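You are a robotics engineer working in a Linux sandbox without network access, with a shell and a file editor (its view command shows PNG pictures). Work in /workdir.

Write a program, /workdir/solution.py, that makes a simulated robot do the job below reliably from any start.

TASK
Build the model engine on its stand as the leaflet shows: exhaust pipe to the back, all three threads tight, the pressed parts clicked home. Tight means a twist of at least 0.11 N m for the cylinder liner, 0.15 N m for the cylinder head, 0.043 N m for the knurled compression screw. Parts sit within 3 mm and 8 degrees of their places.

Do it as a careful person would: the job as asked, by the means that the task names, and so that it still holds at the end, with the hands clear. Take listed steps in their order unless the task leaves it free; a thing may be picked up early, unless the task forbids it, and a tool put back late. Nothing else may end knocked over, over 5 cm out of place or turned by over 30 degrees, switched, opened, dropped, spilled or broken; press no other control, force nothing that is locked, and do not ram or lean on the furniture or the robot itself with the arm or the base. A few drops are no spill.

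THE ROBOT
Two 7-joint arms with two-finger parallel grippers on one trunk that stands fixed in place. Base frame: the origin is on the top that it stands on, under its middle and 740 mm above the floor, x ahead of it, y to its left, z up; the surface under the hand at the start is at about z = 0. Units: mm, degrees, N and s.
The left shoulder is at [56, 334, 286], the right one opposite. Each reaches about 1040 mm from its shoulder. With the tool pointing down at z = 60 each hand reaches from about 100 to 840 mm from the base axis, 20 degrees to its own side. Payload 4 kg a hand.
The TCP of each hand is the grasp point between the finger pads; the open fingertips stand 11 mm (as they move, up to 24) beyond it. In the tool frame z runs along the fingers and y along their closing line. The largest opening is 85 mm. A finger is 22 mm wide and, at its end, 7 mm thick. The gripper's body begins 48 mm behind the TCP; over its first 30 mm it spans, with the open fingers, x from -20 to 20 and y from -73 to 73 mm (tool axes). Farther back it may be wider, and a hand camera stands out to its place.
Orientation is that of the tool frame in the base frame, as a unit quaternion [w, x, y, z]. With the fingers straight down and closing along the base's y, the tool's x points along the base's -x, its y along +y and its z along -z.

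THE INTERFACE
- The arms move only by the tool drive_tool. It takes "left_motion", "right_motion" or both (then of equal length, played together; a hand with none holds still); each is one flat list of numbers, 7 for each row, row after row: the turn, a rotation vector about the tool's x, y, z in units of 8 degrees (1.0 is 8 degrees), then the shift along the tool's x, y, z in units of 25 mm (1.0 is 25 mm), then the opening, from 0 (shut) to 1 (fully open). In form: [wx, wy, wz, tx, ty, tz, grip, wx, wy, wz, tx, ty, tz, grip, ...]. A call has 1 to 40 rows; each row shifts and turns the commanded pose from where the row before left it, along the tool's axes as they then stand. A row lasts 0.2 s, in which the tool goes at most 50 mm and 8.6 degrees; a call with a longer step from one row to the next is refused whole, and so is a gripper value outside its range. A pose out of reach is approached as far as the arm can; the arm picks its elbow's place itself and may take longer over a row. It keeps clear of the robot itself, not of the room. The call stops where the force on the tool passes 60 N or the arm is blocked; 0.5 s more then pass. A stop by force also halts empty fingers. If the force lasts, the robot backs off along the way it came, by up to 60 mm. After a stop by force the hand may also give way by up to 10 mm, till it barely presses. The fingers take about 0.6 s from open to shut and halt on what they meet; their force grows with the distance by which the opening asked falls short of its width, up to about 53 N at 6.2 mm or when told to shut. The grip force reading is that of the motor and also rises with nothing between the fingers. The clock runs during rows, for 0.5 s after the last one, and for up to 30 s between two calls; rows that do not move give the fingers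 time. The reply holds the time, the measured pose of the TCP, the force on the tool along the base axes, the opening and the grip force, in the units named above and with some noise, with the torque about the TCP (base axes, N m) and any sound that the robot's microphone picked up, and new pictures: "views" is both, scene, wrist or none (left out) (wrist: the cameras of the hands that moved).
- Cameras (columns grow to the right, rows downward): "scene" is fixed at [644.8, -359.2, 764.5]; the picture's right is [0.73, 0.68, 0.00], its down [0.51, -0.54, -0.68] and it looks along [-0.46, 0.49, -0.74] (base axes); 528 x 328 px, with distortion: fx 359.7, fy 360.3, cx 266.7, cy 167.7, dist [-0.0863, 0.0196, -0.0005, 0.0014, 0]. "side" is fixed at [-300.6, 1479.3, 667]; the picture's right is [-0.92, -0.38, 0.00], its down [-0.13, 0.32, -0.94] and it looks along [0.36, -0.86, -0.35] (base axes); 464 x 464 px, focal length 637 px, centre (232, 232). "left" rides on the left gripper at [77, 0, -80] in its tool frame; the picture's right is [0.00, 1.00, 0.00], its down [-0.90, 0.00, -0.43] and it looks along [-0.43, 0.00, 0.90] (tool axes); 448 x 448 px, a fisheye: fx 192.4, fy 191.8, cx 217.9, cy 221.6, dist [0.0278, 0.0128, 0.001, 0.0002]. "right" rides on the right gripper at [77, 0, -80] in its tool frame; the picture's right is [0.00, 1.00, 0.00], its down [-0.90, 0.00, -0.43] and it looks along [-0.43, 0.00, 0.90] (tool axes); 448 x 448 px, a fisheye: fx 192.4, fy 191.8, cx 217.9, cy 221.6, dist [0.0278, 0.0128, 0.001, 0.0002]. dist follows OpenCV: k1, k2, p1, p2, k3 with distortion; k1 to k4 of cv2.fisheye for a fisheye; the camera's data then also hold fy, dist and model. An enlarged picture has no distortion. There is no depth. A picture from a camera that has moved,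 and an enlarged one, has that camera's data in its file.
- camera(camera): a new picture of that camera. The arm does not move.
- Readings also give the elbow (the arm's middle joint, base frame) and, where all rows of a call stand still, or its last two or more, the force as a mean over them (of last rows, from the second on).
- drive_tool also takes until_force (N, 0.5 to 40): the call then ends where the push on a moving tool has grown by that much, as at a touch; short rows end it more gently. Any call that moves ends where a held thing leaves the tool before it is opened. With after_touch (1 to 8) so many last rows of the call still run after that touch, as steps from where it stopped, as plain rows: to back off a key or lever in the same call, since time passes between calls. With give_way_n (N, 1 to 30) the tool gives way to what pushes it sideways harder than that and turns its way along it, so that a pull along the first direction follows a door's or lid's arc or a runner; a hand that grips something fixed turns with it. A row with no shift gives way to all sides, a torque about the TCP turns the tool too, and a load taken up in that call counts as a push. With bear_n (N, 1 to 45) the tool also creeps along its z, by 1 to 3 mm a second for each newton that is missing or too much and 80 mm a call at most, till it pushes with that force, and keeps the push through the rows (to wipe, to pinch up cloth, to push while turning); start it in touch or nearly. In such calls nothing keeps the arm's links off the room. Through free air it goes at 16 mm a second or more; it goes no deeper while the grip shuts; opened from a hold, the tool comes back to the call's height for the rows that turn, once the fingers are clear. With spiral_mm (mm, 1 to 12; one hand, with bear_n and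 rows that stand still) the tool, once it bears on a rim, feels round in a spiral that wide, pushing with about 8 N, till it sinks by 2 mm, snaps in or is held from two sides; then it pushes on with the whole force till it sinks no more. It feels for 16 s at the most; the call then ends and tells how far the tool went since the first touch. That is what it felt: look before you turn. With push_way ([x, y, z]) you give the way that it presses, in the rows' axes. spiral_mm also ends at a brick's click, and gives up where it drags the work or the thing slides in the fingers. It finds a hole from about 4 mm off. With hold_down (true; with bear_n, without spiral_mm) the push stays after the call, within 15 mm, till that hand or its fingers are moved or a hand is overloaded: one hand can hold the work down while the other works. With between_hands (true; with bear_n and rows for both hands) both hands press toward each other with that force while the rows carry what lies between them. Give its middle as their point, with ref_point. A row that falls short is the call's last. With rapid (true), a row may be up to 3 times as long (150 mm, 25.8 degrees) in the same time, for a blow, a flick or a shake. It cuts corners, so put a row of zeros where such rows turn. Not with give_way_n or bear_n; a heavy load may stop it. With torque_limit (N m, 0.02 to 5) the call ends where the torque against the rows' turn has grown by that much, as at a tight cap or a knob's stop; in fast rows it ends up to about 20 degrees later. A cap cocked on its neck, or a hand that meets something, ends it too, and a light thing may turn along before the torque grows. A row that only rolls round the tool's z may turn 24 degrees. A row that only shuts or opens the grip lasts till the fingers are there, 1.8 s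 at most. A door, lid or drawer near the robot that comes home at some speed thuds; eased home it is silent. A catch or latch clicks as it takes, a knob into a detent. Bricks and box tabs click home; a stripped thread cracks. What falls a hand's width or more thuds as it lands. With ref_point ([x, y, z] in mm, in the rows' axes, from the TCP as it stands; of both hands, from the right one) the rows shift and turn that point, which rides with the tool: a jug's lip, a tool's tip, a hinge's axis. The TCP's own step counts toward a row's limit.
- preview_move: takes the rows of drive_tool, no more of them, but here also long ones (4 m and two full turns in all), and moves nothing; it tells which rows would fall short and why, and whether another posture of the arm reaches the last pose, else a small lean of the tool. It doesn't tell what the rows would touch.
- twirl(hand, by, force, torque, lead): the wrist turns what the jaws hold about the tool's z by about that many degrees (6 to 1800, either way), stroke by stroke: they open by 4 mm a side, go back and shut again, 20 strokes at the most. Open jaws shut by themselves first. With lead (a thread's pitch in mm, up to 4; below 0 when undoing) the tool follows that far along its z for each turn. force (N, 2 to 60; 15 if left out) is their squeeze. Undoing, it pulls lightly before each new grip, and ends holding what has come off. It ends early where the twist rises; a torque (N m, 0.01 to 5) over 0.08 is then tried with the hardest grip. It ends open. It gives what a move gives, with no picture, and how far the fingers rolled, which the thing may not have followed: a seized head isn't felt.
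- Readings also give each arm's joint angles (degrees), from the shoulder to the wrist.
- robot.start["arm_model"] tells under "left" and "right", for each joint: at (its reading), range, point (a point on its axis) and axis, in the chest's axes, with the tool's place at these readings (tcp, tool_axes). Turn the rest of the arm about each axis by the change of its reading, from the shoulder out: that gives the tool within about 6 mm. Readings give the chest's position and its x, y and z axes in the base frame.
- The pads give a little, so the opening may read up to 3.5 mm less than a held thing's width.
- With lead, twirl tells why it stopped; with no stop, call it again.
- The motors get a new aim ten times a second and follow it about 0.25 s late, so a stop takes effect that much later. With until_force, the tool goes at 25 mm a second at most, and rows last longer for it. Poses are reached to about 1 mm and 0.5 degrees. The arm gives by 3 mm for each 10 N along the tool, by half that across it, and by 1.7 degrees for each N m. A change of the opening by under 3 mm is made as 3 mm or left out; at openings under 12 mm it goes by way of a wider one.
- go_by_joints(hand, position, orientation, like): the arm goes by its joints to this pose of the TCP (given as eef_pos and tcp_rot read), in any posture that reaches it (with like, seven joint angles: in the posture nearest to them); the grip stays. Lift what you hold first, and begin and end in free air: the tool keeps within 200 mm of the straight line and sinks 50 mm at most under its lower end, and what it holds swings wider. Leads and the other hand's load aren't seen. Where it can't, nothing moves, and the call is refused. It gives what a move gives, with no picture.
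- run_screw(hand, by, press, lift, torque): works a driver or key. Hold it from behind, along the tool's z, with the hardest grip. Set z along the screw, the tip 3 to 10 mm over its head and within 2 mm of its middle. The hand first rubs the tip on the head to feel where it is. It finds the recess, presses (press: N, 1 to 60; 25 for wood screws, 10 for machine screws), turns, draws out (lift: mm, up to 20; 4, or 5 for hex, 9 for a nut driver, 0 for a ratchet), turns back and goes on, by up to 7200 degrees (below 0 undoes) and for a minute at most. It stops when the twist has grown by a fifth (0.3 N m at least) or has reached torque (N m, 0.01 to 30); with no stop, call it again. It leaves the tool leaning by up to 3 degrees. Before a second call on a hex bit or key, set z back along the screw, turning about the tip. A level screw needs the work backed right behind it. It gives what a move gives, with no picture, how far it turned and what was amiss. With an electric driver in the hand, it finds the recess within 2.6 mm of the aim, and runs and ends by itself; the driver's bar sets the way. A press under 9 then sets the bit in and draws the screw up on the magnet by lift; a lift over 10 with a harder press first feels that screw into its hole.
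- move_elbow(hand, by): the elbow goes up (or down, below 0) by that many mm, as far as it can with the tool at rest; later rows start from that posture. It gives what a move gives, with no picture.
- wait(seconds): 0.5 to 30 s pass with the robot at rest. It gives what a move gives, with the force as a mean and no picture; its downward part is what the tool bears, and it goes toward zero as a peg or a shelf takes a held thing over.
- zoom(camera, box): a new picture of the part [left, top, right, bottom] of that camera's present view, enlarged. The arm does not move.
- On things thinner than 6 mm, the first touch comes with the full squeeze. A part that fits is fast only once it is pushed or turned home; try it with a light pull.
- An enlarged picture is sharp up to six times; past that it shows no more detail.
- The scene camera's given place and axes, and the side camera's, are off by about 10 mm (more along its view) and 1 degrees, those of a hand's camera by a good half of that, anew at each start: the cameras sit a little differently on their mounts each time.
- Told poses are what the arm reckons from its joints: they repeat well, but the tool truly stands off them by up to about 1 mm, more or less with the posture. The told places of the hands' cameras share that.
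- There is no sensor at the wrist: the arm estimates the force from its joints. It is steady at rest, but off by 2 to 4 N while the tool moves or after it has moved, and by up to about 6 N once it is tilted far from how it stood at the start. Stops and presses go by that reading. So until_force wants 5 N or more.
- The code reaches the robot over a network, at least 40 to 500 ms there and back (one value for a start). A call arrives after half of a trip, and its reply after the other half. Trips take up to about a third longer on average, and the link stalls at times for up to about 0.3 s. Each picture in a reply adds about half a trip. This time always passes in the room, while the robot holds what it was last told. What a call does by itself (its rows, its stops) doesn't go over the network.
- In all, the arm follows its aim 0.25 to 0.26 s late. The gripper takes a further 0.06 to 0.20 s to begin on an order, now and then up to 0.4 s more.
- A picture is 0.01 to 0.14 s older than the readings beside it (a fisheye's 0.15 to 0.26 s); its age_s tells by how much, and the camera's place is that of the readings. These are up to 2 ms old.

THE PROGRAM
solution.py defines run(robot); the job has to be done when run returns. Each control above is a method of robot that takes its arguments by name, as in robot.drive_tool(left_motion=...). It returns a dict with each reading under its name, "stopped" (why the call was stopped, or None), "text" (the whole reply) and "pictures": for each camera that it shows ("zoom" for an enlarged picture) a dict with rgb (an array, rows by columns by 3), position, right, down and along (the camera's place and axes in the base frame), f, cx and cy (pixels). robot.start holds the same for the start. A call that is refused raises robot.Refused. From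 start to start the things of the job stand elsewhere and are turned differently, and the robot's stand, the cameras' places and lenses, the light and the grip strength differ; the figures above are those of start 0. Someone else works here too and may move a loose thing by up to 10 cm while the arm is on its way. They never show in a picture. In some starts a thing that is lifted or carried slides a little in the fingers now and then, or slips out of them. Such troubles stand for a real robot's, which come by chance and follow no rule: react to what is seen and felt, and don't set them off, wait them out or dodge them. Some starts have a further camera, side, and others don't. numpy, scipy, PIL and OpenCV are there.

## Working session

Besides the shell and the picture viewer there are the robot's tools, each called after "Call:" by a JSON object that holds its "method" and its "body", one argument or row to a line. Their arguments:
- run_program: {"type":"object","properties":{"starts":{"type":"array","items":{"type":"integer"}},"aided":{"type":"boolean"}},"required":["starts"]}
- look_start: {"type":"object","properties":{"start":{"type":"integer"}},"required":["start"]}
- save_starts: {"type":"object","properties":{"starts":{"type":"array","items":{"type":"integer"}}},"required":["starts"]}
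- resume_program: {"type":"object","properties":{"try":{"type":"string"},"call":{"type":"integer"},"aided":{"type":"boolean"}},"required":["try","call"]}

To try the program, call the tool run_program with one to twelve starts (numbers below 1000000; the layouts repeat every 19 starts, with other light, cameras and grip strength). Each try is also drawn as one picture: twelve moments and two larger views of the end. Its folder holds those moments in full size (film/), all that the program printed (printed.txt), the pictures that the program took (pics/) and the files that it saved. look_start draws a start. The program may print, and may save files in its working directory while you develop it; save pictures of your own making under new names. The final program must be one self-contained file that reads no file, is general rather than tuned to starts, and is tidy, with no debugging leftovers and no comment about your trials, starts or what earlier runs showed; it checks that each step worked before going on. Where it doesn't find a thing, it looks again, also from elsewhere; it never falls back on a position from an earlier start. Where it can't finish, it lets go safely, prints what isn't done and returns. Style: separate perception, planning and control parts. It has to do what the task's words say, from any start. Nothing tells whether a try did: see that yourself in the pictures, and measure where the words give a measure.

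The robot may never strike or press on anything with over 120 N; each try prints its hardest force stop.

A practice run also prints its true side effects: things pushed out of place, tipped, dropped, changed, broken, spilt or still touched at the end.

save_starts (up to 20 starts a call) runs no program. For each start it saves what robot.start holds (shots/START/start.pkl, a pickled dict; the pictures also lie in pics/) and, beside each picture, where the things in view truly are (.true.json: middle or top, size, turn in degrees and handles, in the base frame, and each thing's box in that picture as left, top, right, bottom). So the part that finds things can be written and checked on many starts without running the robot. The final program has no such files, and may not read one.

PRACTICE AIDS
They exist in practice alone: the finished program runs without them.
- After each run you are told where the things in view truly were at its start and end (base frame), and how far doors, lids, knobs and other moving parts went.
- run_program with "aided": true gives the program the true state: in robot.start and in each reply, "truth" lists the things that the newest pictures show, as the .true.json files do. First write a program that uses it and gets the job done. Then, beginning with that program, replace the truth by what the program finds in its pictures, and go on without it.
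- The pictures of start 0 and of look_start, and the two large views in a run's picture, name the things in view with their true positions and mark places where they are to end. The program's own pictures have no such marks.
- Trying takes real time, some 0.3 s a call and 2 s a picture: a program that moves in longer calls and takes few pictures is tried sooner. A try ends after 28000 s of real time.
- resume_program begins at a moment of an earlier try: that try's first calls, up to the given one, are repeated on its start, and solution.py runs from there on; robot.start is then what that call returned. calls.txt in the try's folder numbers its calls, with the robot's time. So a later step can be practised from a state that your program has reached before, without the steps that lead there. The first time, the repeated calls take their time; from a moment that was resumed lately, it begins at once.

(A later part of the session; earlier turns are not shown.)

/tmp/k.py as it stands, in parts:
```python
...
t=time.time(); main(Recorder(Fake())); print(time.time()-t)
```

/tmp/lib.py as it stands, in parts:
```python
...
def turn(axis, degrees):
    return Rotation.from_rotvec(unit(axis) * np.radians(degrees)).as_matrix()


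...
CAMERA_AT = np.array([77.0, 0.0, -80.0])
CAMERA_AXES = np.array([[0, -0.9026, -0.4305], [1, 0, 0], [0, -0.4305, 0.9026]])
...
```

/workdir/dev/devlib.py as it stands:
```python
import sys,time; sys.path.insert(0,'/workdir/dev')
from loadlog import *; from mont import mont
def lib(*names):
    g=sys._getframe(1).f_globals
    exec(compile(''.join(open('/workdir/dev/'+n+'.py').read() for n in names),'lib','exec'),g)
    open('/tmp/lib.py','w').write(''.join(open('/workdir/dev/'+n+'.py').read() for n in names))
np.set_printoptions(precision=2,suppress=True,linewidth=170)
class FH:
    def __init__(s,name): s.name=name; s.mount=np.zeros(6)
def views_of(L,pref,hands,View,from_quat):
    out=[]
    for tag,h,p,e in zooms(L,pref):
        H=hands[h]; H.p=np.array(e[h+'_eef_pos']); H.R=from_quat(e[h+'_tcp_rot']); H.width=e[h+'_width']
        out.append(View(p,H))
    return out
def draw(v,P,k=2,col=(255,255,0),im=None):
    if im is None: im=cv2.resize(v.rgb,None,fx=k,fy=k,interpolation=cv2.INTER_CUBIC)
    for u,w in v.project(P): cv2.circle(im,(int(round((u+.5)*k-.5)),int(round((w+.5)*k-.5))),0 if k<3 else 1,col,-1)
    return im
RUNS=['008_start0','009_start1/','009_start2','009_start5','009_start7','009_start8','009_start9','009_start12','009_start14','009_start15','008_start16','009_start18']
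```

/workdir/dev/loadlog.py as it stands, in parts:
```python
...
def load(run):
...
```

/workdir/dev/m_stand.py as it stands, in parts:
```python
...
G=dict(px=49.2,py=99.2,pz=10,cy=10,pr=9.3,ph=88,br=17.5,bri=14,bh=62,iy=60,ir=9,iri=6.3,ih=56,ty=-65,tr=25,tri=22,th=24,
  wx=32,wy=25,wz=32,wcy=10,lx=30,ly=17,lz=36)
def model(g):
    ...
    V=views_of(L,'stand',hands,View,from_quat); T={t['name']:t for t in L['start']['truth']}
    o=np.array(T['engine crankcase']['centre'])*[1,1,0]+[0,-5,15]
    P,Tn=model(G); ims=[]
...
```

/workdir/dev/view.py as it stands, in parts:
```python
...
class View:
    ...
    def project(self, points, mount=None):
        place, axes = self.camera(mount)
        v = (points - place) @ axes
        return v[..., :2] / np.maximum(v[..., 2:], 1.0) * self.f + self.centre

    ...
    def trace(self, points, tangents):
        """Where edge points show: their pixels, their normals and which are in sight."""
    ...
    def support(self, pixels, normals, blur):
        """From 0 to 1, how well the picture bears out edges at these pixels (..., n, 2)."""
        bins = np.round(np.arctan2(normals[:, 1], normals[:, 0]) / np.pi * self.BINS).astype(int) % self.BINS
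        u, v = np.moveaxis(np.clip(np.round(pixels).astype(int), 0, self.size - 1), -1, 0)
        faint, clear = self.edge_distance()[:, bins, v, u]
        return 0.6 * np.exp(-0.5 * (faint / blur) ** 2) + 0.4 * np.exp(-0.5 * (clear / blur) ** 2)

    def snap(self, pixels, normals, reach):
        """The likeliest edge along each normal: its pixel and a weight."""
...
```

View /tmp/v.png

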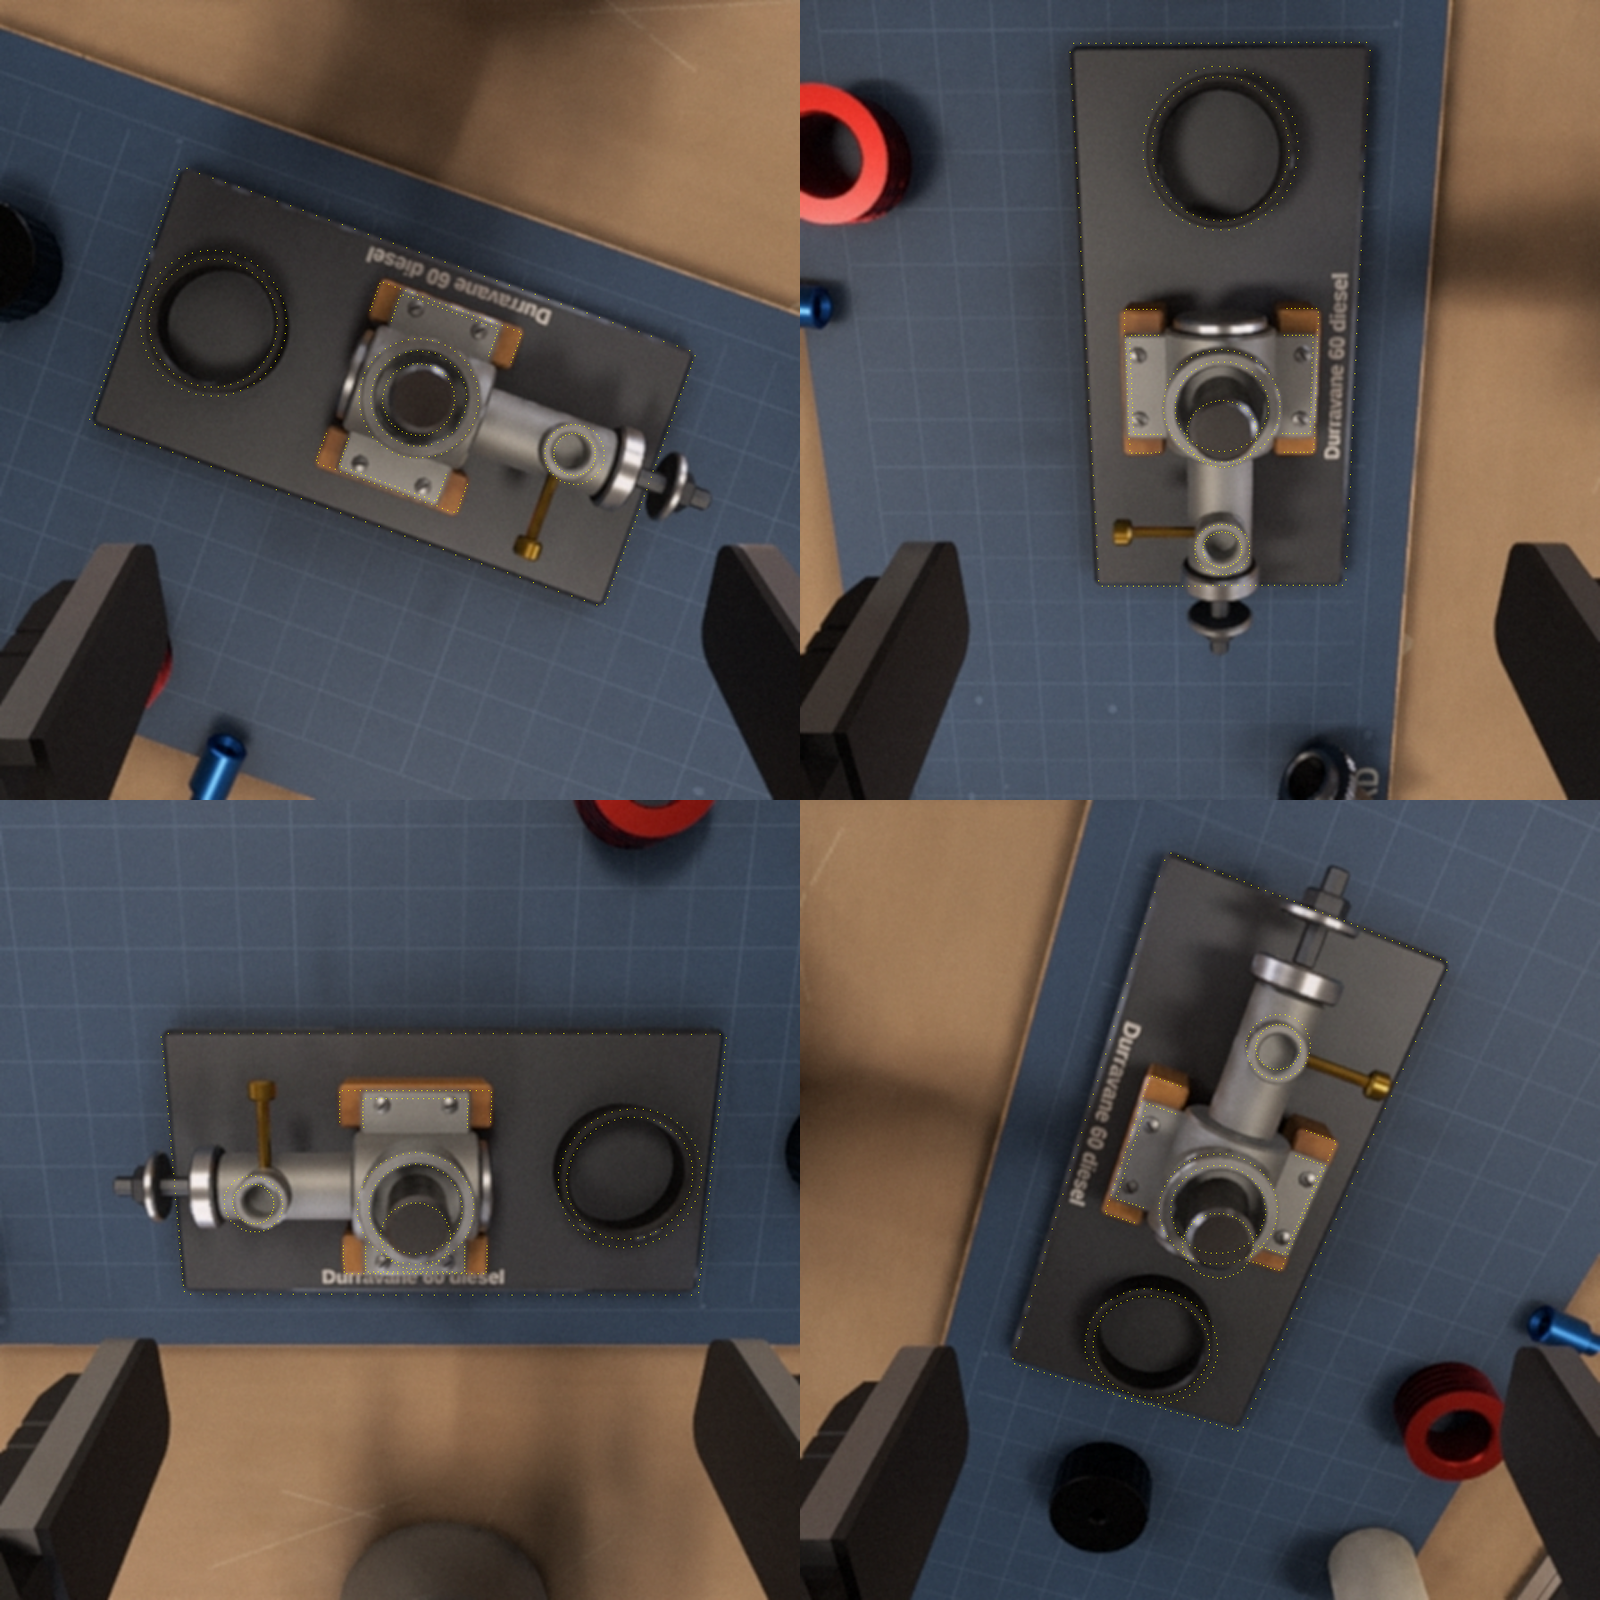

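```bash
cd /workdir/dev; cat > m_stand2.py <<'EOF'
from m_stand import *
keys=list(G); g=np.array([G[k] for k in keys],float)
mode=sys.argv[1]
groups=[]
for r in RUNS:
    L=load(r); hands={h:FH(h) for h in('left','right')}
    V=views_of(L,'stand',hands,View,from_quat); T={t['name']:t for t in L['start']['truth']}
    o=np.array(T['engine crankcase']['centre'])*[1,1,0]+[0,-5,15]
    for v in V:
        if mode=='tool': v.told_place=v.p+v.R@CAMERA_AT; v.told_axes=v.R@CAMERA_AXES
    for h in hands: groups.append(dict(r=r,h=h,V=[v for v in V if v.hand.name==h],o=o,x=np.zeros(10)))
def world(g,G_,x,m=None):
    P,Tn=m or model(dict(zip(keys,g))); R=turn(Z,x[9]); return P@R.T+G_['o']+x[6:9],Tn@R.T
mt=lambda x: np.r_[x[:3],np.radians(x[3:6])]
def corr(gr,reach,shift):
    gr['V'][0].hand.mount=mt(gr['x']); P,Tn=world(g,gr,gr['x']); gr['c']=[]
    for v in gr['V']:
        px,nr,w=v.trace(P,Tn)
        if shift:
            sh=np.stack(np.meshgrid(np.arange(-30,31,2),np.arange(-30,31,2)),-1).reshape(-1,2)
            s=(v.support(px+sh[:,None],nr,2.0)*w).sum(1); px=px+sh[s.argmax()]
        e,ww=v.snap(px,nr,reach); gr['c'].append((e,nr,ww*(w>0)))
def res(gr,x,m):
    P,_=world(g,gr,x,m)
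    return np.concatenate([((v.project(P,mt(x))-e)*nr).sum(1) for v,(e,nr,w) in zip(gr['V'],gr['c'])])
for it,(reach,shift,free) in enumerate([(2.5,1,0),(2.5,0,0),(2.5,0,1),(2,0,1),(2,0,1),(1.5,0,1),(1.5,0,1),(1.5,0,1),(1.2,0,1),(1.2,0,1),(1.2,0,1)]):
  for gr in groups: corr(gr,reach,shift)
  for sub in range(2):
    n=len(g); N=n+10*len(groups); H=np.zeros((N,N)); b=np.zeros(N); m0=model(dict(zip(keys,g))); ms=[model(dict(zip(keys,g+1e-3*e))) for e in np.eye(n)]; rr=[]
    for i,gr in enumerate(groups):
        x=gr['x']; r0=res(gr,x,m0); w=np.concatenate([c[2] for c in gr['c']])/(1+(r0/(30 if shift and sub==0 else reach*0.7))**2)
        J=np.array([(res(gr,x,m)-r0)/1e-3*free for m in ms]+[(res(gr,x+1e-3*e,m0)-r0)/1e-3 for e in np.eye(10)]).T
        idx=np.r_[0:n,n+10*i:n+10*i+10]; H[np.ix_(idx,idx)]+=J.T@(J*w[:,None]); b[idx]+=J.T@(w*r0); rr.append(np.sqrt((w*r0**2).sum()/w.sum()))
    H+=np.eye(N)*0.05; H[keys.index('ph'),keys.index('ph')]+=1e9
    d=-np.linalg.solve(H,b); g+=d[:n]
    for i,gr in enumerate(groups): gr['x']=gr['x']+d[n+10*i:n+10*i+10]
  print(it,np.mean(rr).round(3),end='; ')
print({k:round(float(v),2) for k,v in zip(keys,g)})
for gr in groups[:12]: print(gr['r'],gr['h'],len(gr['V']),gr['x'])
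X_=np.array([gr['x'] for gr in groups]); print(X_.mean(0),X_.std(0))
pickle.dump({(gr['r'],gr['h']):mt(gr['x']) for gr in groups},open('mounts_%s.pkl'%mode,'wb'))
EOF
python3 m_stand2.py cam; python3 m_stand2.py tool
```

```text
0 1.459; 1 1.378; 2 1.229; 3 0.973; 4 0.88; 5 0.739; 6 0.725; 7 0.718; 8 0.643; 9 0.635; 10 0.626; {'px': 50.6, 'py': 102.52, 'pz': 11.09, 'cy': 10.77, 'pr': 9.61, 'ph': 88.0, 'br': 18.02, 'bri': 14.5, 'bh': 68.83, 'iy': 60.89, 'ir': 8.75, 'iri': 5.89, 'ih': 60.13, 'ty': -66.98, 'tr': 25.02, 'tri': 21.34, 'th': 24.92, 'wx': 34.35, 'wy': 26.18, 'wz': 34.83, 'wcy': 10.9, 'lx': 33.63, 'ly': 18.36, 'lz': 38.77}
008_start0 left 4 [-1.47  1.4  -9.48 -0.12 -0.07  0.72 -0.01 -0.56 -0.66 -1.  ]
008_start0 right 4 [-2.26  1.29 -6.23  0.21  0.93  0.36  0.24  0.05  0.34  0.21]
009_start1/ left 5 [ 0.77  8.58 -8.45  0.17 -0.47 -0.29 -0.88 -0.57  0.48 -0.24]
009_start1/ right 5 [ -2.29   0.72 -16.66  -0.23   0.22  -0.35   0.31  -1.47  -0.23   0.6 ]
009_start2 left 5 [ -1.57   2.35 -19.91  -0.58   0.57   0.06  -0.71  -1.63  -0.79  -0.1 ]
009_start2 right 5 [ -3.18  -3.3  -12.26  -0.26   0.36  -0.92   0.16  -1.06   0.83   0.91]
009_start5 left 5 [ -6.24  -0.58 -13.32  -0.42   0.06  -0.63  -0.65  -0.33   0.6    0.64]
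009_start5 right 5 [ -3.12  -0.77 -12.71  -0.99   0.18  -1.    -0.78  -0.62   0.15   1.27]
009_start7 left 5 [ -2.98  -2.59 -16.77   0.2   -0.15  -0.51  -0.    -1.3   -0.45   0.77]
009_start7 right 5 [ 3.16  3.21 -7.39 -0.16  0.06 -0.28  0.23 -1.01  0.67  0.35]
009_start8 left 5 [-0.55 -8.36  2.59  0.22  0.07  0.22  0.27 -1.21 -1.07 -0.06]
009_start8 right 5 [ 2.22  3.78 -3.79 -1.31  0.02  0.37 -1.58 -0.85 -0.34 -0.37]
[-1.17 -0.13 -9.96 -0.25  0.25 -0.36 -0.24 -0.9   0.16  0.36] [3.18 3.53 5.94 0.43 0.36 0.61 0.56 0.51 0.6  0.55]
0 1.453; 1 1.374; 2 1.222; 3 0.965; 4 0.877; 5 0.736; 6 0.719; 7 0.708; 8 0.627; 9 0.617; 10 0.61; {'px': 51.92, 'py': 105.26, 'pz': 9.12, 'cy': 11.04, 'pr': 9.9, 'ph': 88.0, 'br': 18.53, 'bri': 14.93, 'bh': 68.28, 'iy': 62.62, 'ir': 8.99, 'iri': 6.06, 'ih': 59.3, 'ty': -69.0, 'tr': 25.77, 'tri': 22.0, 'th': 23.06, 'wx': 35.36, 'wy': 26.94, 'wz': 33.25, 'wcy': 11.17, 'lx': 34.62, 'ly': 18.89, 'lz': 37.29}
008_start0 left 4 [ -1.6    1.47 -16.66  -0.14  -0.     0.56  -0.34  -0.93   0.75  -0.87]
008_start0 right 4 [ -2.11   1.58 -13.45   0.16   0.89   0.68   0.18  -1.06   1.51  -0.18]
009_start1/ left 5 [  0.44   7.85 -15.19   0.2   -0.4   -0.44  -0.37  -0.8    1.82  -0.03]
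009_start1/ right 5 [ -2.64   1.1  -24.23  -0.14   0.24  -0.27  -0.25  -1.3    0.12   0.56]
009_start2 left 5 [ -1.63   2.61 -27.42  -0.55   0.59  -0.88   0.09  -1.3    0.62   0.93]
009_start2 right 5 [ -3.09  -3.8  -19.3   -0.38   0.32  -1.19  -0.19  -0.9    1.56   1.17]
009_start5 left 5 [ -6.8    0.23 -19.97  -0.22   0.09  -1.82  -0.58  -0.74   1.13   1.85]
009_start5 right 5 [ -2.39   0.26 -19.53  -0.73  -0.05  -0.92  -0.04  -1.03   0.07   1.09]
009_start7 left 5 [ -2.07  -2.72 -23.75   0.25  -0.36   0.09   0.23  -1.68   0.55   0.16]
009_start7 right 5 [  3.32   3.42 -14.16  -0.16   0.07  -0.29  -0.41  -0.97   1.21   0.35]
009_start8 left 5 [-0.05 -8.44 -4.16  0.23 -0.05  0.42  0.11 -1.84  0.8  -0.27]
009_start8 right 5 [  1.09   3.93 -10.81  -1.35   0.31   0.05  -0.56  -1.26   0.36   0.09]
[ -1.04  -0.12 -16.9   -0.24   0.22  -0.39  -0.2   -1.16   0.96   0.38] [3.31 3.5  6.17 0.4  0.34 0.61 0.33 0.4  0.54 0.56]
```

```bash
cd /workdir; ls; ls dev runs; wc -l dev/*.py; cat dev/a_geom.py dev/kin.py dev/space.py
```

```text
dev
pics
runs
shots
solution.py
start0
dev:
a_geom.py
base0.py
devlib.py
hand.py
kin.py
loadlog.py
m_stand.py
m_stand2.py
mont.py
mounts_cam.pkl
mounts_tool.pkl
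plan.py
plan2.py
rec.py
simple.py
space.py
t_collect.py
view.py

runs:
002_start0
003_start0
004_start3
005_start3
006_start3
007_start3
008_start0
008_start16
009_start1
009_start12
009_start14
009_start15
009_start18
009_start2
009_start5
009_start7
009_start8
009_start9
   62 dev/a_geom.py
   51 dev/base0.py
   20 dev/devlib.py
  122 dev/hand.py
   76 dev/kin.py
   16 dev/loadlog.py
   30 dev/m_stand.py
   41 dev/m_stand2.py
   14 dev/mont.py
   91 dev/plan.py
   27 dev/plan2.py
   24 dev/rec.py
   53 dev/simple.py
   73 dev/space.py
   51 dev/t_collect.py
  133 dev/view.py
  884 total
import cv2
import numpy as np
from scipy import ndimage
from scipy.optimize import least_squares
from scipy.spatial.transform import Rotation

# ----------------------------------------------------------------------------
# Geometry (mm, degrees)
# ----------------------------------------------------------------------------

X, Y, Z = np.eye(3)
DOWN = np.diag([-1.0, 1.0, -1.0])


def unit(v):
    v = np.asarray(v, float)
    return v / np.maximum(np.linalg.norm(v, axis=-1, keepdims=True), 1e-12)


def turn(axis, degrees):
    return Rotation.from_rotvec(unit(axis) * np.radians(degrees)).as_matrix()


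def from_rotvec(v):
    return Rotation.from_rotvec(v).as_matrix()


def to_rotvec(R):
    return Rotation.from_matrix(R).as_rotvec()


def from_quat(q):
    return Rotation.from_quat([q[1], q[2], q[3], q[0]]).as_matrix()


def to_quat(R):
    x, y, z, w = Rotation.from_matrix(R).as_quat()
    return [float(w), float(x), float(y), float(z)]


def angle_between(a, b):
    return float(np.degrees(np.arccos(np.clip(unit(a) @ unit(b), -1, 1))))


def wrap(degrees, period=360.0):
    return (degrees + period / 2) % period - period / 2


def heading(v):
    return float(np.degrees(np.arctan2(v[1], v[0])))


def frame_about(axis):
    """A rotation whose z is the given axis."""
    z = unit(axis)
    x = unit(np.cross(Y if abs(z[1]) < 0.9 else X, z))
    return np.column_stack([x, np.cross(z, x), z])


def tool_frame(yaw, pitch=0.0):
    """Fingers down; a positive pitch swings them toward the camera's side."""
    return turn(Z, yaw) @ turn(Y, pitch) @ DOWN


class Chain:
    """Forward and inverse kinematics of one arm, for many postures at once."""

    def __init__(self, start, hand):
        model = start["arm_model"][hand]
        axes = np.array(start["chest axes"], float).T
        origin = np.array(start["chest position"], float)
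        self.at = np.array(model["at"], float)
        self.low, self.high = np.array(model["range"], float).T
        self.points = np.array(model["point"], float) @ axes.T + origin
        self.axes = unit(np.array(model["axis"], float) @ axes.T)
        self.tcp = axes @ np.array(model["tcp"], float) + origin
        self.rot = axes @ np.array(model["tool_axes"], float).T
        self.base = self.points[0]
        self.spin = np.sign(self.axes[0][2])
        tip = self.forward(np.array([[0.0, 30, 0, 90, 0, 60, 0]]))[0][0] - self.base
        self.zero_heading = heading(tip)

    def forward(self, q):
        n = len(q)
        R = np.tile(np.eye(3), (n, 1, 1))
        t = np.zeros((n, 3))
        points, axes = np.empty((n, 7, 3)), np.empty((n, 7, 3))
        for i in range(7):
            points[:, i] = R @ self.points[i] + t
            axes[:, i] = R @ self.axes[i]
            R = R @ from_rotvec(np.radians(q[:, i:i + 1] - self.at[i]) * self.axes[i])
            t = points[:, i] - R @ self.points[i]
        return R @ self.tcp + t, R @ self.rot, points, axes

    def refine(self, p, R, q, rounds=8):
        """Newton steps on all joints but the third, which sets the elbow's swing."""
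        q = q.copy()
        free = [0, 1, 3, 4, 5, 6]
        for _ in range(rounds):
            tcp, rot, points, axes = self.forward(q)
            error = np.hstack([(p - tcp) / 300, to_rotvec(R @ rot.transpose(0, 2, 1))])
            J = np.concatenate([np.cross(axes, tcp[:, None] - points) / 300, axes], axis=2)[:, free]
            normal = J @ J.transpose(0, 2, 1) + 1e-3 * np.eye(6)
            step = np.linalg.solve(normal, J @ error[:, :, None])[:, :, 0]
            step *= np.minimum(1, 0.6 / (np.abs(step).max(axis=1, keepdims=True) + 1e-9))
            q[:, free] += np.degrees(step)
        return q, np.linalg.norm(error, axis=1) < 0.01

    def inverse(self, p, R, swing=0.0):
        """Elbow-up postures for tool poses, and whether each was found."""
        n = len(p)
        wrist = p - R[:, :, 2] * np.linalg.norm(self.points[5] - self.tcp)
        reach = wrist - [self.base[0], self.base[1], self.points[1][2]]
        upper = np.linalg.norm(self.points[3] - self.points[1])
        fore = np.linalg.norm(self.points[5] - self.points[3])
        d = np.clip(np.linalg.norm(reach, axis=1), 1.0, upper + fore - 5)
        inner = np.arccos(np.clip((upper ** 2 + fore ** 2 - d ** 2) / (2 * upper * fore), -1, 1))
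        lift = np.arccos(np.clip((upper ** 2 + d ** 2 - fore ** 2) / (2 * upper * d), -1, 1))
        q = np.zeros((n, 7))
        q[:, 0] = wrap(self.spin * (np.degrees(np.arctan2(reach[:, 1], reach[:, 0])) - self.zero_heading))
        q[:, 1] = np.degrees(np.arctan2(np.hypot(reach[:, 0], reach[:, 1]), reach[:, 2]) - lift)
        q[:, 2] = swing
        q[:, 3] = 180 - np.degrees(inner)
        q[:, 5] = 1.0
        _, _, _, axes = self.forward(q)
        _, rot, points, _ = self.forward(q * [1, 1, 1, 1, 0, 0, 0])
        along = rot[:, :, 2]
        q[:, 5] = np.degrees(np.arccos(np.clip(np.sum(along * R[:, :, 2], axis=1), -1, 1)))
        hinge = unit(np.cross(along, R[:, :, 2]))
        q[:, 4] = signed_angle(axes[:, 5], hinge, axes[:, 4])
        _, rot, _, axes = self.forward(q)
        q[:, 6] = signed_angle(rot[:, :, 0], R[:, :, 0], axes[:, 6])
        q, found = self.refine(p, R, q)
        return wrap(q), found


def signed_angle(a, b, about):
    return np.degrees(np.arctan2(np.sum(np.cross(a, b) * about, axis=-1), np.sum(a * b, axis=-1)))


CAMERA_AT = np.array([77.0, 0.0, -80.0])
CAMERA_AXES = np.array([[0, -0.9026, -0.4305], [1, 0, 0], [0, -0.4305, 0.9026]])
FULL_OPENING = 85.0


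def fingertip(width):
    """How far the fingertips stand beyond the TCP at this opening."""
    return min(24.0, 11.0 + np.sqrt(57.2 ** 2 - (width / 2 - 4.9) ** 2) - 43.1)


def hand_spheres(width):
    """Rows of x, y, z, radius in the tool frame that cover the hand and its camera."""
    tip, half = fingertip(width), width / 2
    rows = []
    for side in (-1, 1):
        for z in np.arange(tip - 0.5, tip - 38, -6.0):
            for x in (-10.5, -5, 0, 5, 10.5):
                rows += [(x, side * (half + y), z, 0.5) for y in (0.5, 7.0 + max(0, tip - z - 20) / 3)]
        elbow = 62 + width * 0.02
        for x in (-6, 6):
            rows += [(x, side * (half + 9), tip - 43, 9), (x, side * (half + 21), tip - 43, 9)]
            for t in (0.0, 0.33, 0.66, 1.0):
                rows.append((x * 1.7, side * (half + 8 + t * (5 - half)), (tip - 47) * (1 - t) - 72 * t, 10))
                rows.append((x, side * ((half + 22) * (1 - t) + (elbow - 7) * t), (tip - 45) * (1 - t) - 84 * t, 10))
    rows += [(x, y, -58, 10) for x in (-10, 10) for y in (-22, 0, 22)]
    rows += [(0, 0, -100, 39), (0, 0, -125, 46), (0, 0, -155, 47)]
    rows += [(x, y, z, 15) for x, z in ((55, -104), (78, -92), (85, -103)) for y in (-6, 6)]
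    rows += [(58, y, z, 20) for y in (-28, 0, 28) for z in (-138, -158)]
    rows += [(x, y, z, 10) for x in (-40, -56) for y in (-14, 14) for z in (-84, -104)]
    return np.array(rows, float)


def arm_spheres(points):
    """Spheres along the upper arm, forearm and wrist, from joint points (..., 7, 3)."""
    t = np.linspace(0, 1, 7)[:, None]
    links = [points[..., None, a, :] * (1 - t) + points[..., None, b, :] * t for a, b in ((1, 3), (3, 5), (5, 6))]
    return np.concatenate(links, axis=-2)


ARM_RADIUS = 52.0


class Box:
    def __init__(self, centre, size, rot=None):
        self.centre, self.half = np.array(centre, float), np.array(size, float) / 2
        self.rot = np.eye(3) if rot is None else rot

    def distance(self, points):
        d = np.abs((points - self.centre) @ self.rot) - self.half
        return np.linalg.norm(np.maximum(d, 0), axis=-1) + np.minimum(d.max(axis=-1), 0)


class Cylinder:
    def __init__(self, start, end, radius):
        start, end = np.array(start, float), np.array(end, float)
        self.centre, self.axis = (start + end) / 2, unit(end - start)
        self.half, self.radius = np.linalg.norm(end - start) / 2, radius

    def distance(self, points):
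        v = points - self.centre
        along = v @ self.axis
        a = np.abs(along) - self.half
        r = np.sqrt(np.maximum(np.sum(v * v, axis=-1) - along ** 2, 0)) - self.radius
        return np.hypot(np.maximum(a, 0), np.maximum(r, 0)) + np.minimum(np.maximum(a, r), 0)


def distance_to(solids, points):
    nearest = np.full(points.shape[:-1], 1e3)
    for solid in solids:
        nearest = np.minimum(nearest, solid.distance(points))
    return nearest
```

```bash
cd /workdir; cat dev/plan.py dev/plan2.py dev/hand.py
```

```text
class NoWay(Exception):
    """A step that could not be done."""


class Planner:
    """Finds postures and ways for one arm that keep clear of the scene and the other arm."""

    def __init__(self, chain, scene):
        self.chain, self.scene = chain, scene
        self.other = None

    def postures(self, p, R):
        """For each tool pose the best posture, and its cost (inf where there is none)."""
        best, best_cost = np.zeros((len(p), 7)), np.full(len(p), np.inf)
        for swing in (0.0, 30.0, -30.0):
            todo = np.flatnonzero(best_cost > 0.6)
            if not len(todo):
                break
            q, found = self.chain.inverse(p[todo], R[todo], swing)
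            room = np.minimum(q - self.chain.low, self.chain.high - q)
            cost = abs(swing) / 100 + np.sum(np.maximum(0, 1 - room / 20) ** 2, axis=1)
            cost += np.maximum(0, 1 - np.abs(q[:, 5]) / 30) ** 2 + np.maximum(0, 1 - q[:, 3] / 35) ** 2
            cost[~found | (room.min(axis=1) < 4)] = np.inf
            better = cost < best_cost[todo]
            best[todo[better]], best_cost[todo[better]] = q[better], cost[better]
        return best, best_cost

    def solids(self, without=()):
        return self.scene.solids(without) + (self.other.solids() if self.other else [])

    def hand_room(self, p, R, spheres, without=()):
        """The least distance of the hand's spheres from the scene, for each tool pose."""
        points = np.einsum("nij,mj->nmi", R, spheres[:, :3]) + p[:, None]
        return (distance_to(self.solids(without), points) - spheres[:, 3]).min(axis=1)

    def arm_room(self, q, spheres):
        """The least distance of the links from the scene, and of the hand from its own column."""
        tcp, rot, joints, _ = self.chain.forward(q)
        links = arm_spheres(joints)[:, 2:]
        room = distance_to(self.solids(self.scene.columns_near(self.chain.base)), links).min(axis=1) - ARM_RADIUS
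        column = Cylinder(self.chain.base * [1, 1, 0], self.chain.points[1] + 50 * Z, 60)
        return np.minimum(room, column.distance(links[:, 9:]).min(axis=1) - ARM_RADIUS)

    def room(self, q, spheres, without=()):
        tcp, rot, _, _ = self.chain.forward(q)
        return np.minimum(self.hand_room(tcp, rot, spheres, without), self.arm_room(q, spheres))

    def is_free(self, a, b, spheres, without, margin):
        """Whether the straight way between two postures keeps its distance."""
        q = a + np.linspace(0, 1, 3 + int(np.abs(b - a).max() / 3))[:, None] * (b - a)
        room = self.room(q, spheres, without)
        tcp = self.chain.forward(q)[0]
        moved = np.radians(np.abs(b - a).max()) * 120 * np.linspace(0, 1, len(q))
        from_start = np.maximum(np.linalg.norm(tcp - tcp[0], axis=1), moved)
        from_end = np.maximum(np.linalg.norm(tcp - tcp[-1], axis=1), moved[::-1])
        need = np.minimum(margin, np.minimum(room[0] - 3 + from_start / 10, room[-1] - 3 + from_end / 10))
        return bool((room >= need).all())

    def raised(self, q, height):
        tcp, rot, _, _ = self.chain.forward(q[None])
        tcp[0, 2] = max(tcp[0, 2], height)
        higher, found = self.chain.refine(tcp, rot, q[None], 12)
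        inside = (higher > self.chain.low + 2).all() and (higher < self.chain.high - 2).all()
        return higher[0] if found[0] and inside else None

    def route(self, a, b, spheres, without=()):
        """Postures to pass through on the way from a to b."""
        options = [[b]]
        for height in (200, 280, 360):
            up, down = self.raised(a, height), self.raised(b, height)
            options += [[up, b], [down, b], [up, down, b]]
            for via in (a, (a + b) / 2, b):
                options.append([up, np.array([via[0], 10, 0, 85, 0, 80, via[6]]), down, b])
        for margin in (25, 12):
            for stops in options:
                if all(q is not None for q in stops):
                    legs = [(u, v) for u, v in zip([a] + stops, stops) if np.abs(u - v).max() > 0.01]
                    if all(self.is_free(u, v, spheres, without, margin) for u, v in legs):
                        return [q for u, v in legs for q in self.subdivide(u, v)]
        raise NoWay("no free way for the arm")

    def subdivide(self, a, b):
        """Splits a leg until each piece keeps the tool near its straight line."""
        t = np.linspace(0, 1, 9)[:, None]
        tcp = self.chain.forward(a + t * (b - a))[0]
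        stray = np.linalg.norm(tcp - (tcp[0] + t * (tcp[-1] - tcp[0])), axis=1).max()
        if stray < 70 and tcp[:, 2].min() > min(tcp[0, 2], tcp[-1, 2]) - 25:
            return [b]
        return self.subdivide(a, (a + b) / 2) + self.subdivide((a + b) / 2, b)


def choose_view(hand, target, distance, toward, without=(), spread=14.0):
    """A posture that puts the hand's camera near the given direction from a target, looking at it."""
    planner, side = hand.planner, frame_about(toward)
    leans = [np.zeros(3)] + [side @ [np.cos(a), np.sin(a), 0] * np.radians(spread) for a in np.radians([0, 90, 180, 270])]
    poses, costs = [], []
    for lean in leans:
        for reach in (distance, distance * 1.3):
            place = target + unit(unit(toward) + lean) * reach
            for yaw in range(0, 360, 30):
                for pitch in (-20, 0, 20):
                    R = tool_frame(yaw, pitch)
                    ray = unit((target - place) @ R @ CAMERA_AXES)
                    if ray[2] > 0.82 and ray[1] < 0.02:
                        poses.append((place - R @ CAMERA_AT, R))
                        costs.append(np.linalg.norm(lean) * 3 + reach / distance * 2 + 2 * (1 - ray[2]))
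    p, R = np.array([pose[0] for pose in poses]), np.array([pose[1] for pose in poses])
    q, cost = planner.postures(p, R)
    cost += np.array(costs) + np.abs(q - hand.q).max(axis=1) / 200
    order = [i for i in np.argsort(cost) if np.isfinite(cost[i])]
    for first in range(0, len(order), 12):
        batch = order[first:first + 12]
        free = planner.room(q[batch], hand.spheres(), without) > 20
        if free.any():
            return q[batch[int(np.argmax(free))]]
    return None


class Hand:
    """Moves one arm and keeps its latest readings."""

    def __init__(self, robot, name, scene):
        self.robot, self.name = robot, name
        self.chain = Chain(robot.start, name)
        self.planner = Planner(self.chain, scene)
        self.lens = robot.start["pictures"][name]
        self.mount = np.zeros(6)
        self.calibrated = False
        self.load = np.zeros((0, 4))
        self.sounds = []
        self.read(robot.start)
        self.opening = min(self.width, FULL_OPENING)

    def read(self, reply):
        self.p = np.array(reply[self.name + "_eef_pos"], float)
        self.R = from_quat(reply[self.name + "_tcp_rot"])
        self.q = np.array(reply[self.name + "_joint angles"], float)
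        self.force = np.array(reply[self.name + "_force"], float)
        self.torque = np.array(reply[self.name + "_wrist_torque"], float)
        self.width = float(reply[self.name + "_width"])
        self.text, self.stopped = reply["text"], reply["stopped"]
        return reply

    def spheres(self):
        return np.vstack([hand_spheres(self.width), self.load])

    def solids(self):
        joints = self.chain.forward(self.q[None])[2][0]
        links = [Cylinder(joints[a] - 40 * unit(joints[b] - joints[a]), joints[b] + 40 * unit(joints[b] - joints[a]),
                          ARM_RADIUS) for a, b in ((1, 3), (3, 5), (5, 6))]
        return links + [Box(self.p + self.R @ [15, 0, -70], [180, 150, 200], self.R)]

    def rows(self, p, R, step, swing=8.0):
        spin = to_rotvec(self.R.T @ R)
        count = int(max(1, np.ceil(np.linalg.norm(p - self.p) / step), np.ceil(np.degrees(np.linalg.norm(spin)) / swing)))
        rows = []
        for i in range(count):
            shift = (self.R @ from_rotvec(spin * i / count)).T @ (p - self.p) / count
            rows.append(self.row(shift, np.degrees(spin) / count))
        return rows

    def row(self, shift=(0, 0, 0), spin=(0, 0, 0)):
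        return [*(np.array(spin) / 8), *(np.array(shift) / 25), self.opening / FULL_OPENING]

    def drive(self, rows, **options):
        for first in range(0, len(rows), 40):
            motion = [float(v) for row in rows[first:first + 40] for v in row]
            self.read(self.robot.drive_tool(**{self.name + "_motion": motion}, **options))
            if self.stopped:
                break

    def line(self, p, R=None, step=25.0, **options):
        self.drive(self.rows(np.asarray(p, float), self.R if R is None else R, step), **options)

    def settle(self, p, R=None, within=0.4):
        """Goes to a pose and corrects what the arm falls short of it."""
        R = self.R if R is None else R
        for _ in range(5):
            if np.linalg.norm(self.p - p) < within and np.degrees(np.linalg.norm(to_rotvec(self.R.T @ R))) < 0.4:
                break
            self.line(p, R, step=15.0)

    def set_opening(self, width):
        self.opening = float(np.clip(width, 0, FULL_OPENING))
        self.drive([self.row()])

    def travel(self, goal, without=()):
        """Goes to a posture by a free way."""
        for q in self.planner.route(self.q, goal, self.spheres(), without):
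            p, R, _, _ = self.chain.forward(q[None])
            try:
                self.read(self.robot.go_by_joints(hand=self.name, position=p[0].tolist(), orientation=to_quat(R[0]),
                                                  like=q.tolist()))
            except self.robot.Refused:
                self.trace(q)
            if self.stopped:
                raise NoWay(self.stopped)

    def trace(self, goal):
        """Leads the tool along the way that the joints would take it."""
        count = 1 + int(np.abs(goal - self.q).sum() / 3)
        p, R, _, _ = self.chain.forward(self.q + np.linspace(0, 1, count + 1)[:, None] * (goal - self.q))
        self.drive([self.row(R[i].T @ (p[i + 1] - p[i]), np.degrees(to_rotvec(R[i].T @ R[i + 1])))
                    for i in range(count)])

    def park(self):
        if np.abs(self.q - PARKED)[:6].max() > 12:
            self.travel(np.append(PARKED[:6], self.q[6]))

    def camera(self, p=None, R=None):
        """The place and axes of the hand's camera."""
        p, R = (self.p, self.R) if p is None else (p, R)
        axes = R @ CAMERA_AXES
        return p + R @ CAMERA_AT + axes @ self.mount[:3], axes @ from_rotvec(self.mount[3:])

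    def zoom(self, target, radius):
        """An enlarged picture of the ball of this radius about a point."""
        place, axes = self.camera()
        frame = frame_about(target - place)
        ring = np.radians(np.arange(0, 360, 30))
        rays = (target - place + radius * (np.outer(np.cos(ring), frame[:, 0]) + np.outer(np.sin(ring), frame[:, 1]))) @ axes
        pixels = fisheye_pixels(self.lens, rays)
        middle = (pixels.min(axis=0) + pixels.max(axis=0)) / 2
        half = max(12.0, np.ptp(pixels, axis=0).max() / 2)
        size = np.array(self.lens["rgb"].shape[1::-1])
        box = np.concatenate([np.clip(middle - half, 0, size - 16), np.clip(middle + half, 16, size)])
        picture = self.robot.zoom(camera=self.name, box=[int(round(v)) for v in box])["pictures"]["zoom"]
        return View(picture, self)


PARKED = np.array([0.0, -28.0, 0.0, 62.0, 0.0, 95.0, 0.0])


def fisheye_pixels(lens, rays):
    across = np.maximum(np.hypot(rays[:, 0], rays[:, 1]), 1e-9)
    theta = np.arctan2(across, rays[:, 2])
    bent = theta * (1 + sum(k * theta ** (2 * i + 2) for i, k in enumerate(lens["dist"][:4])))
    return rays[:, :2] * (bent / across)[:, None] * [lens["f"], lens.get("fy", lens["f"])] + [lens["cx"], lens["cy"]]
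```

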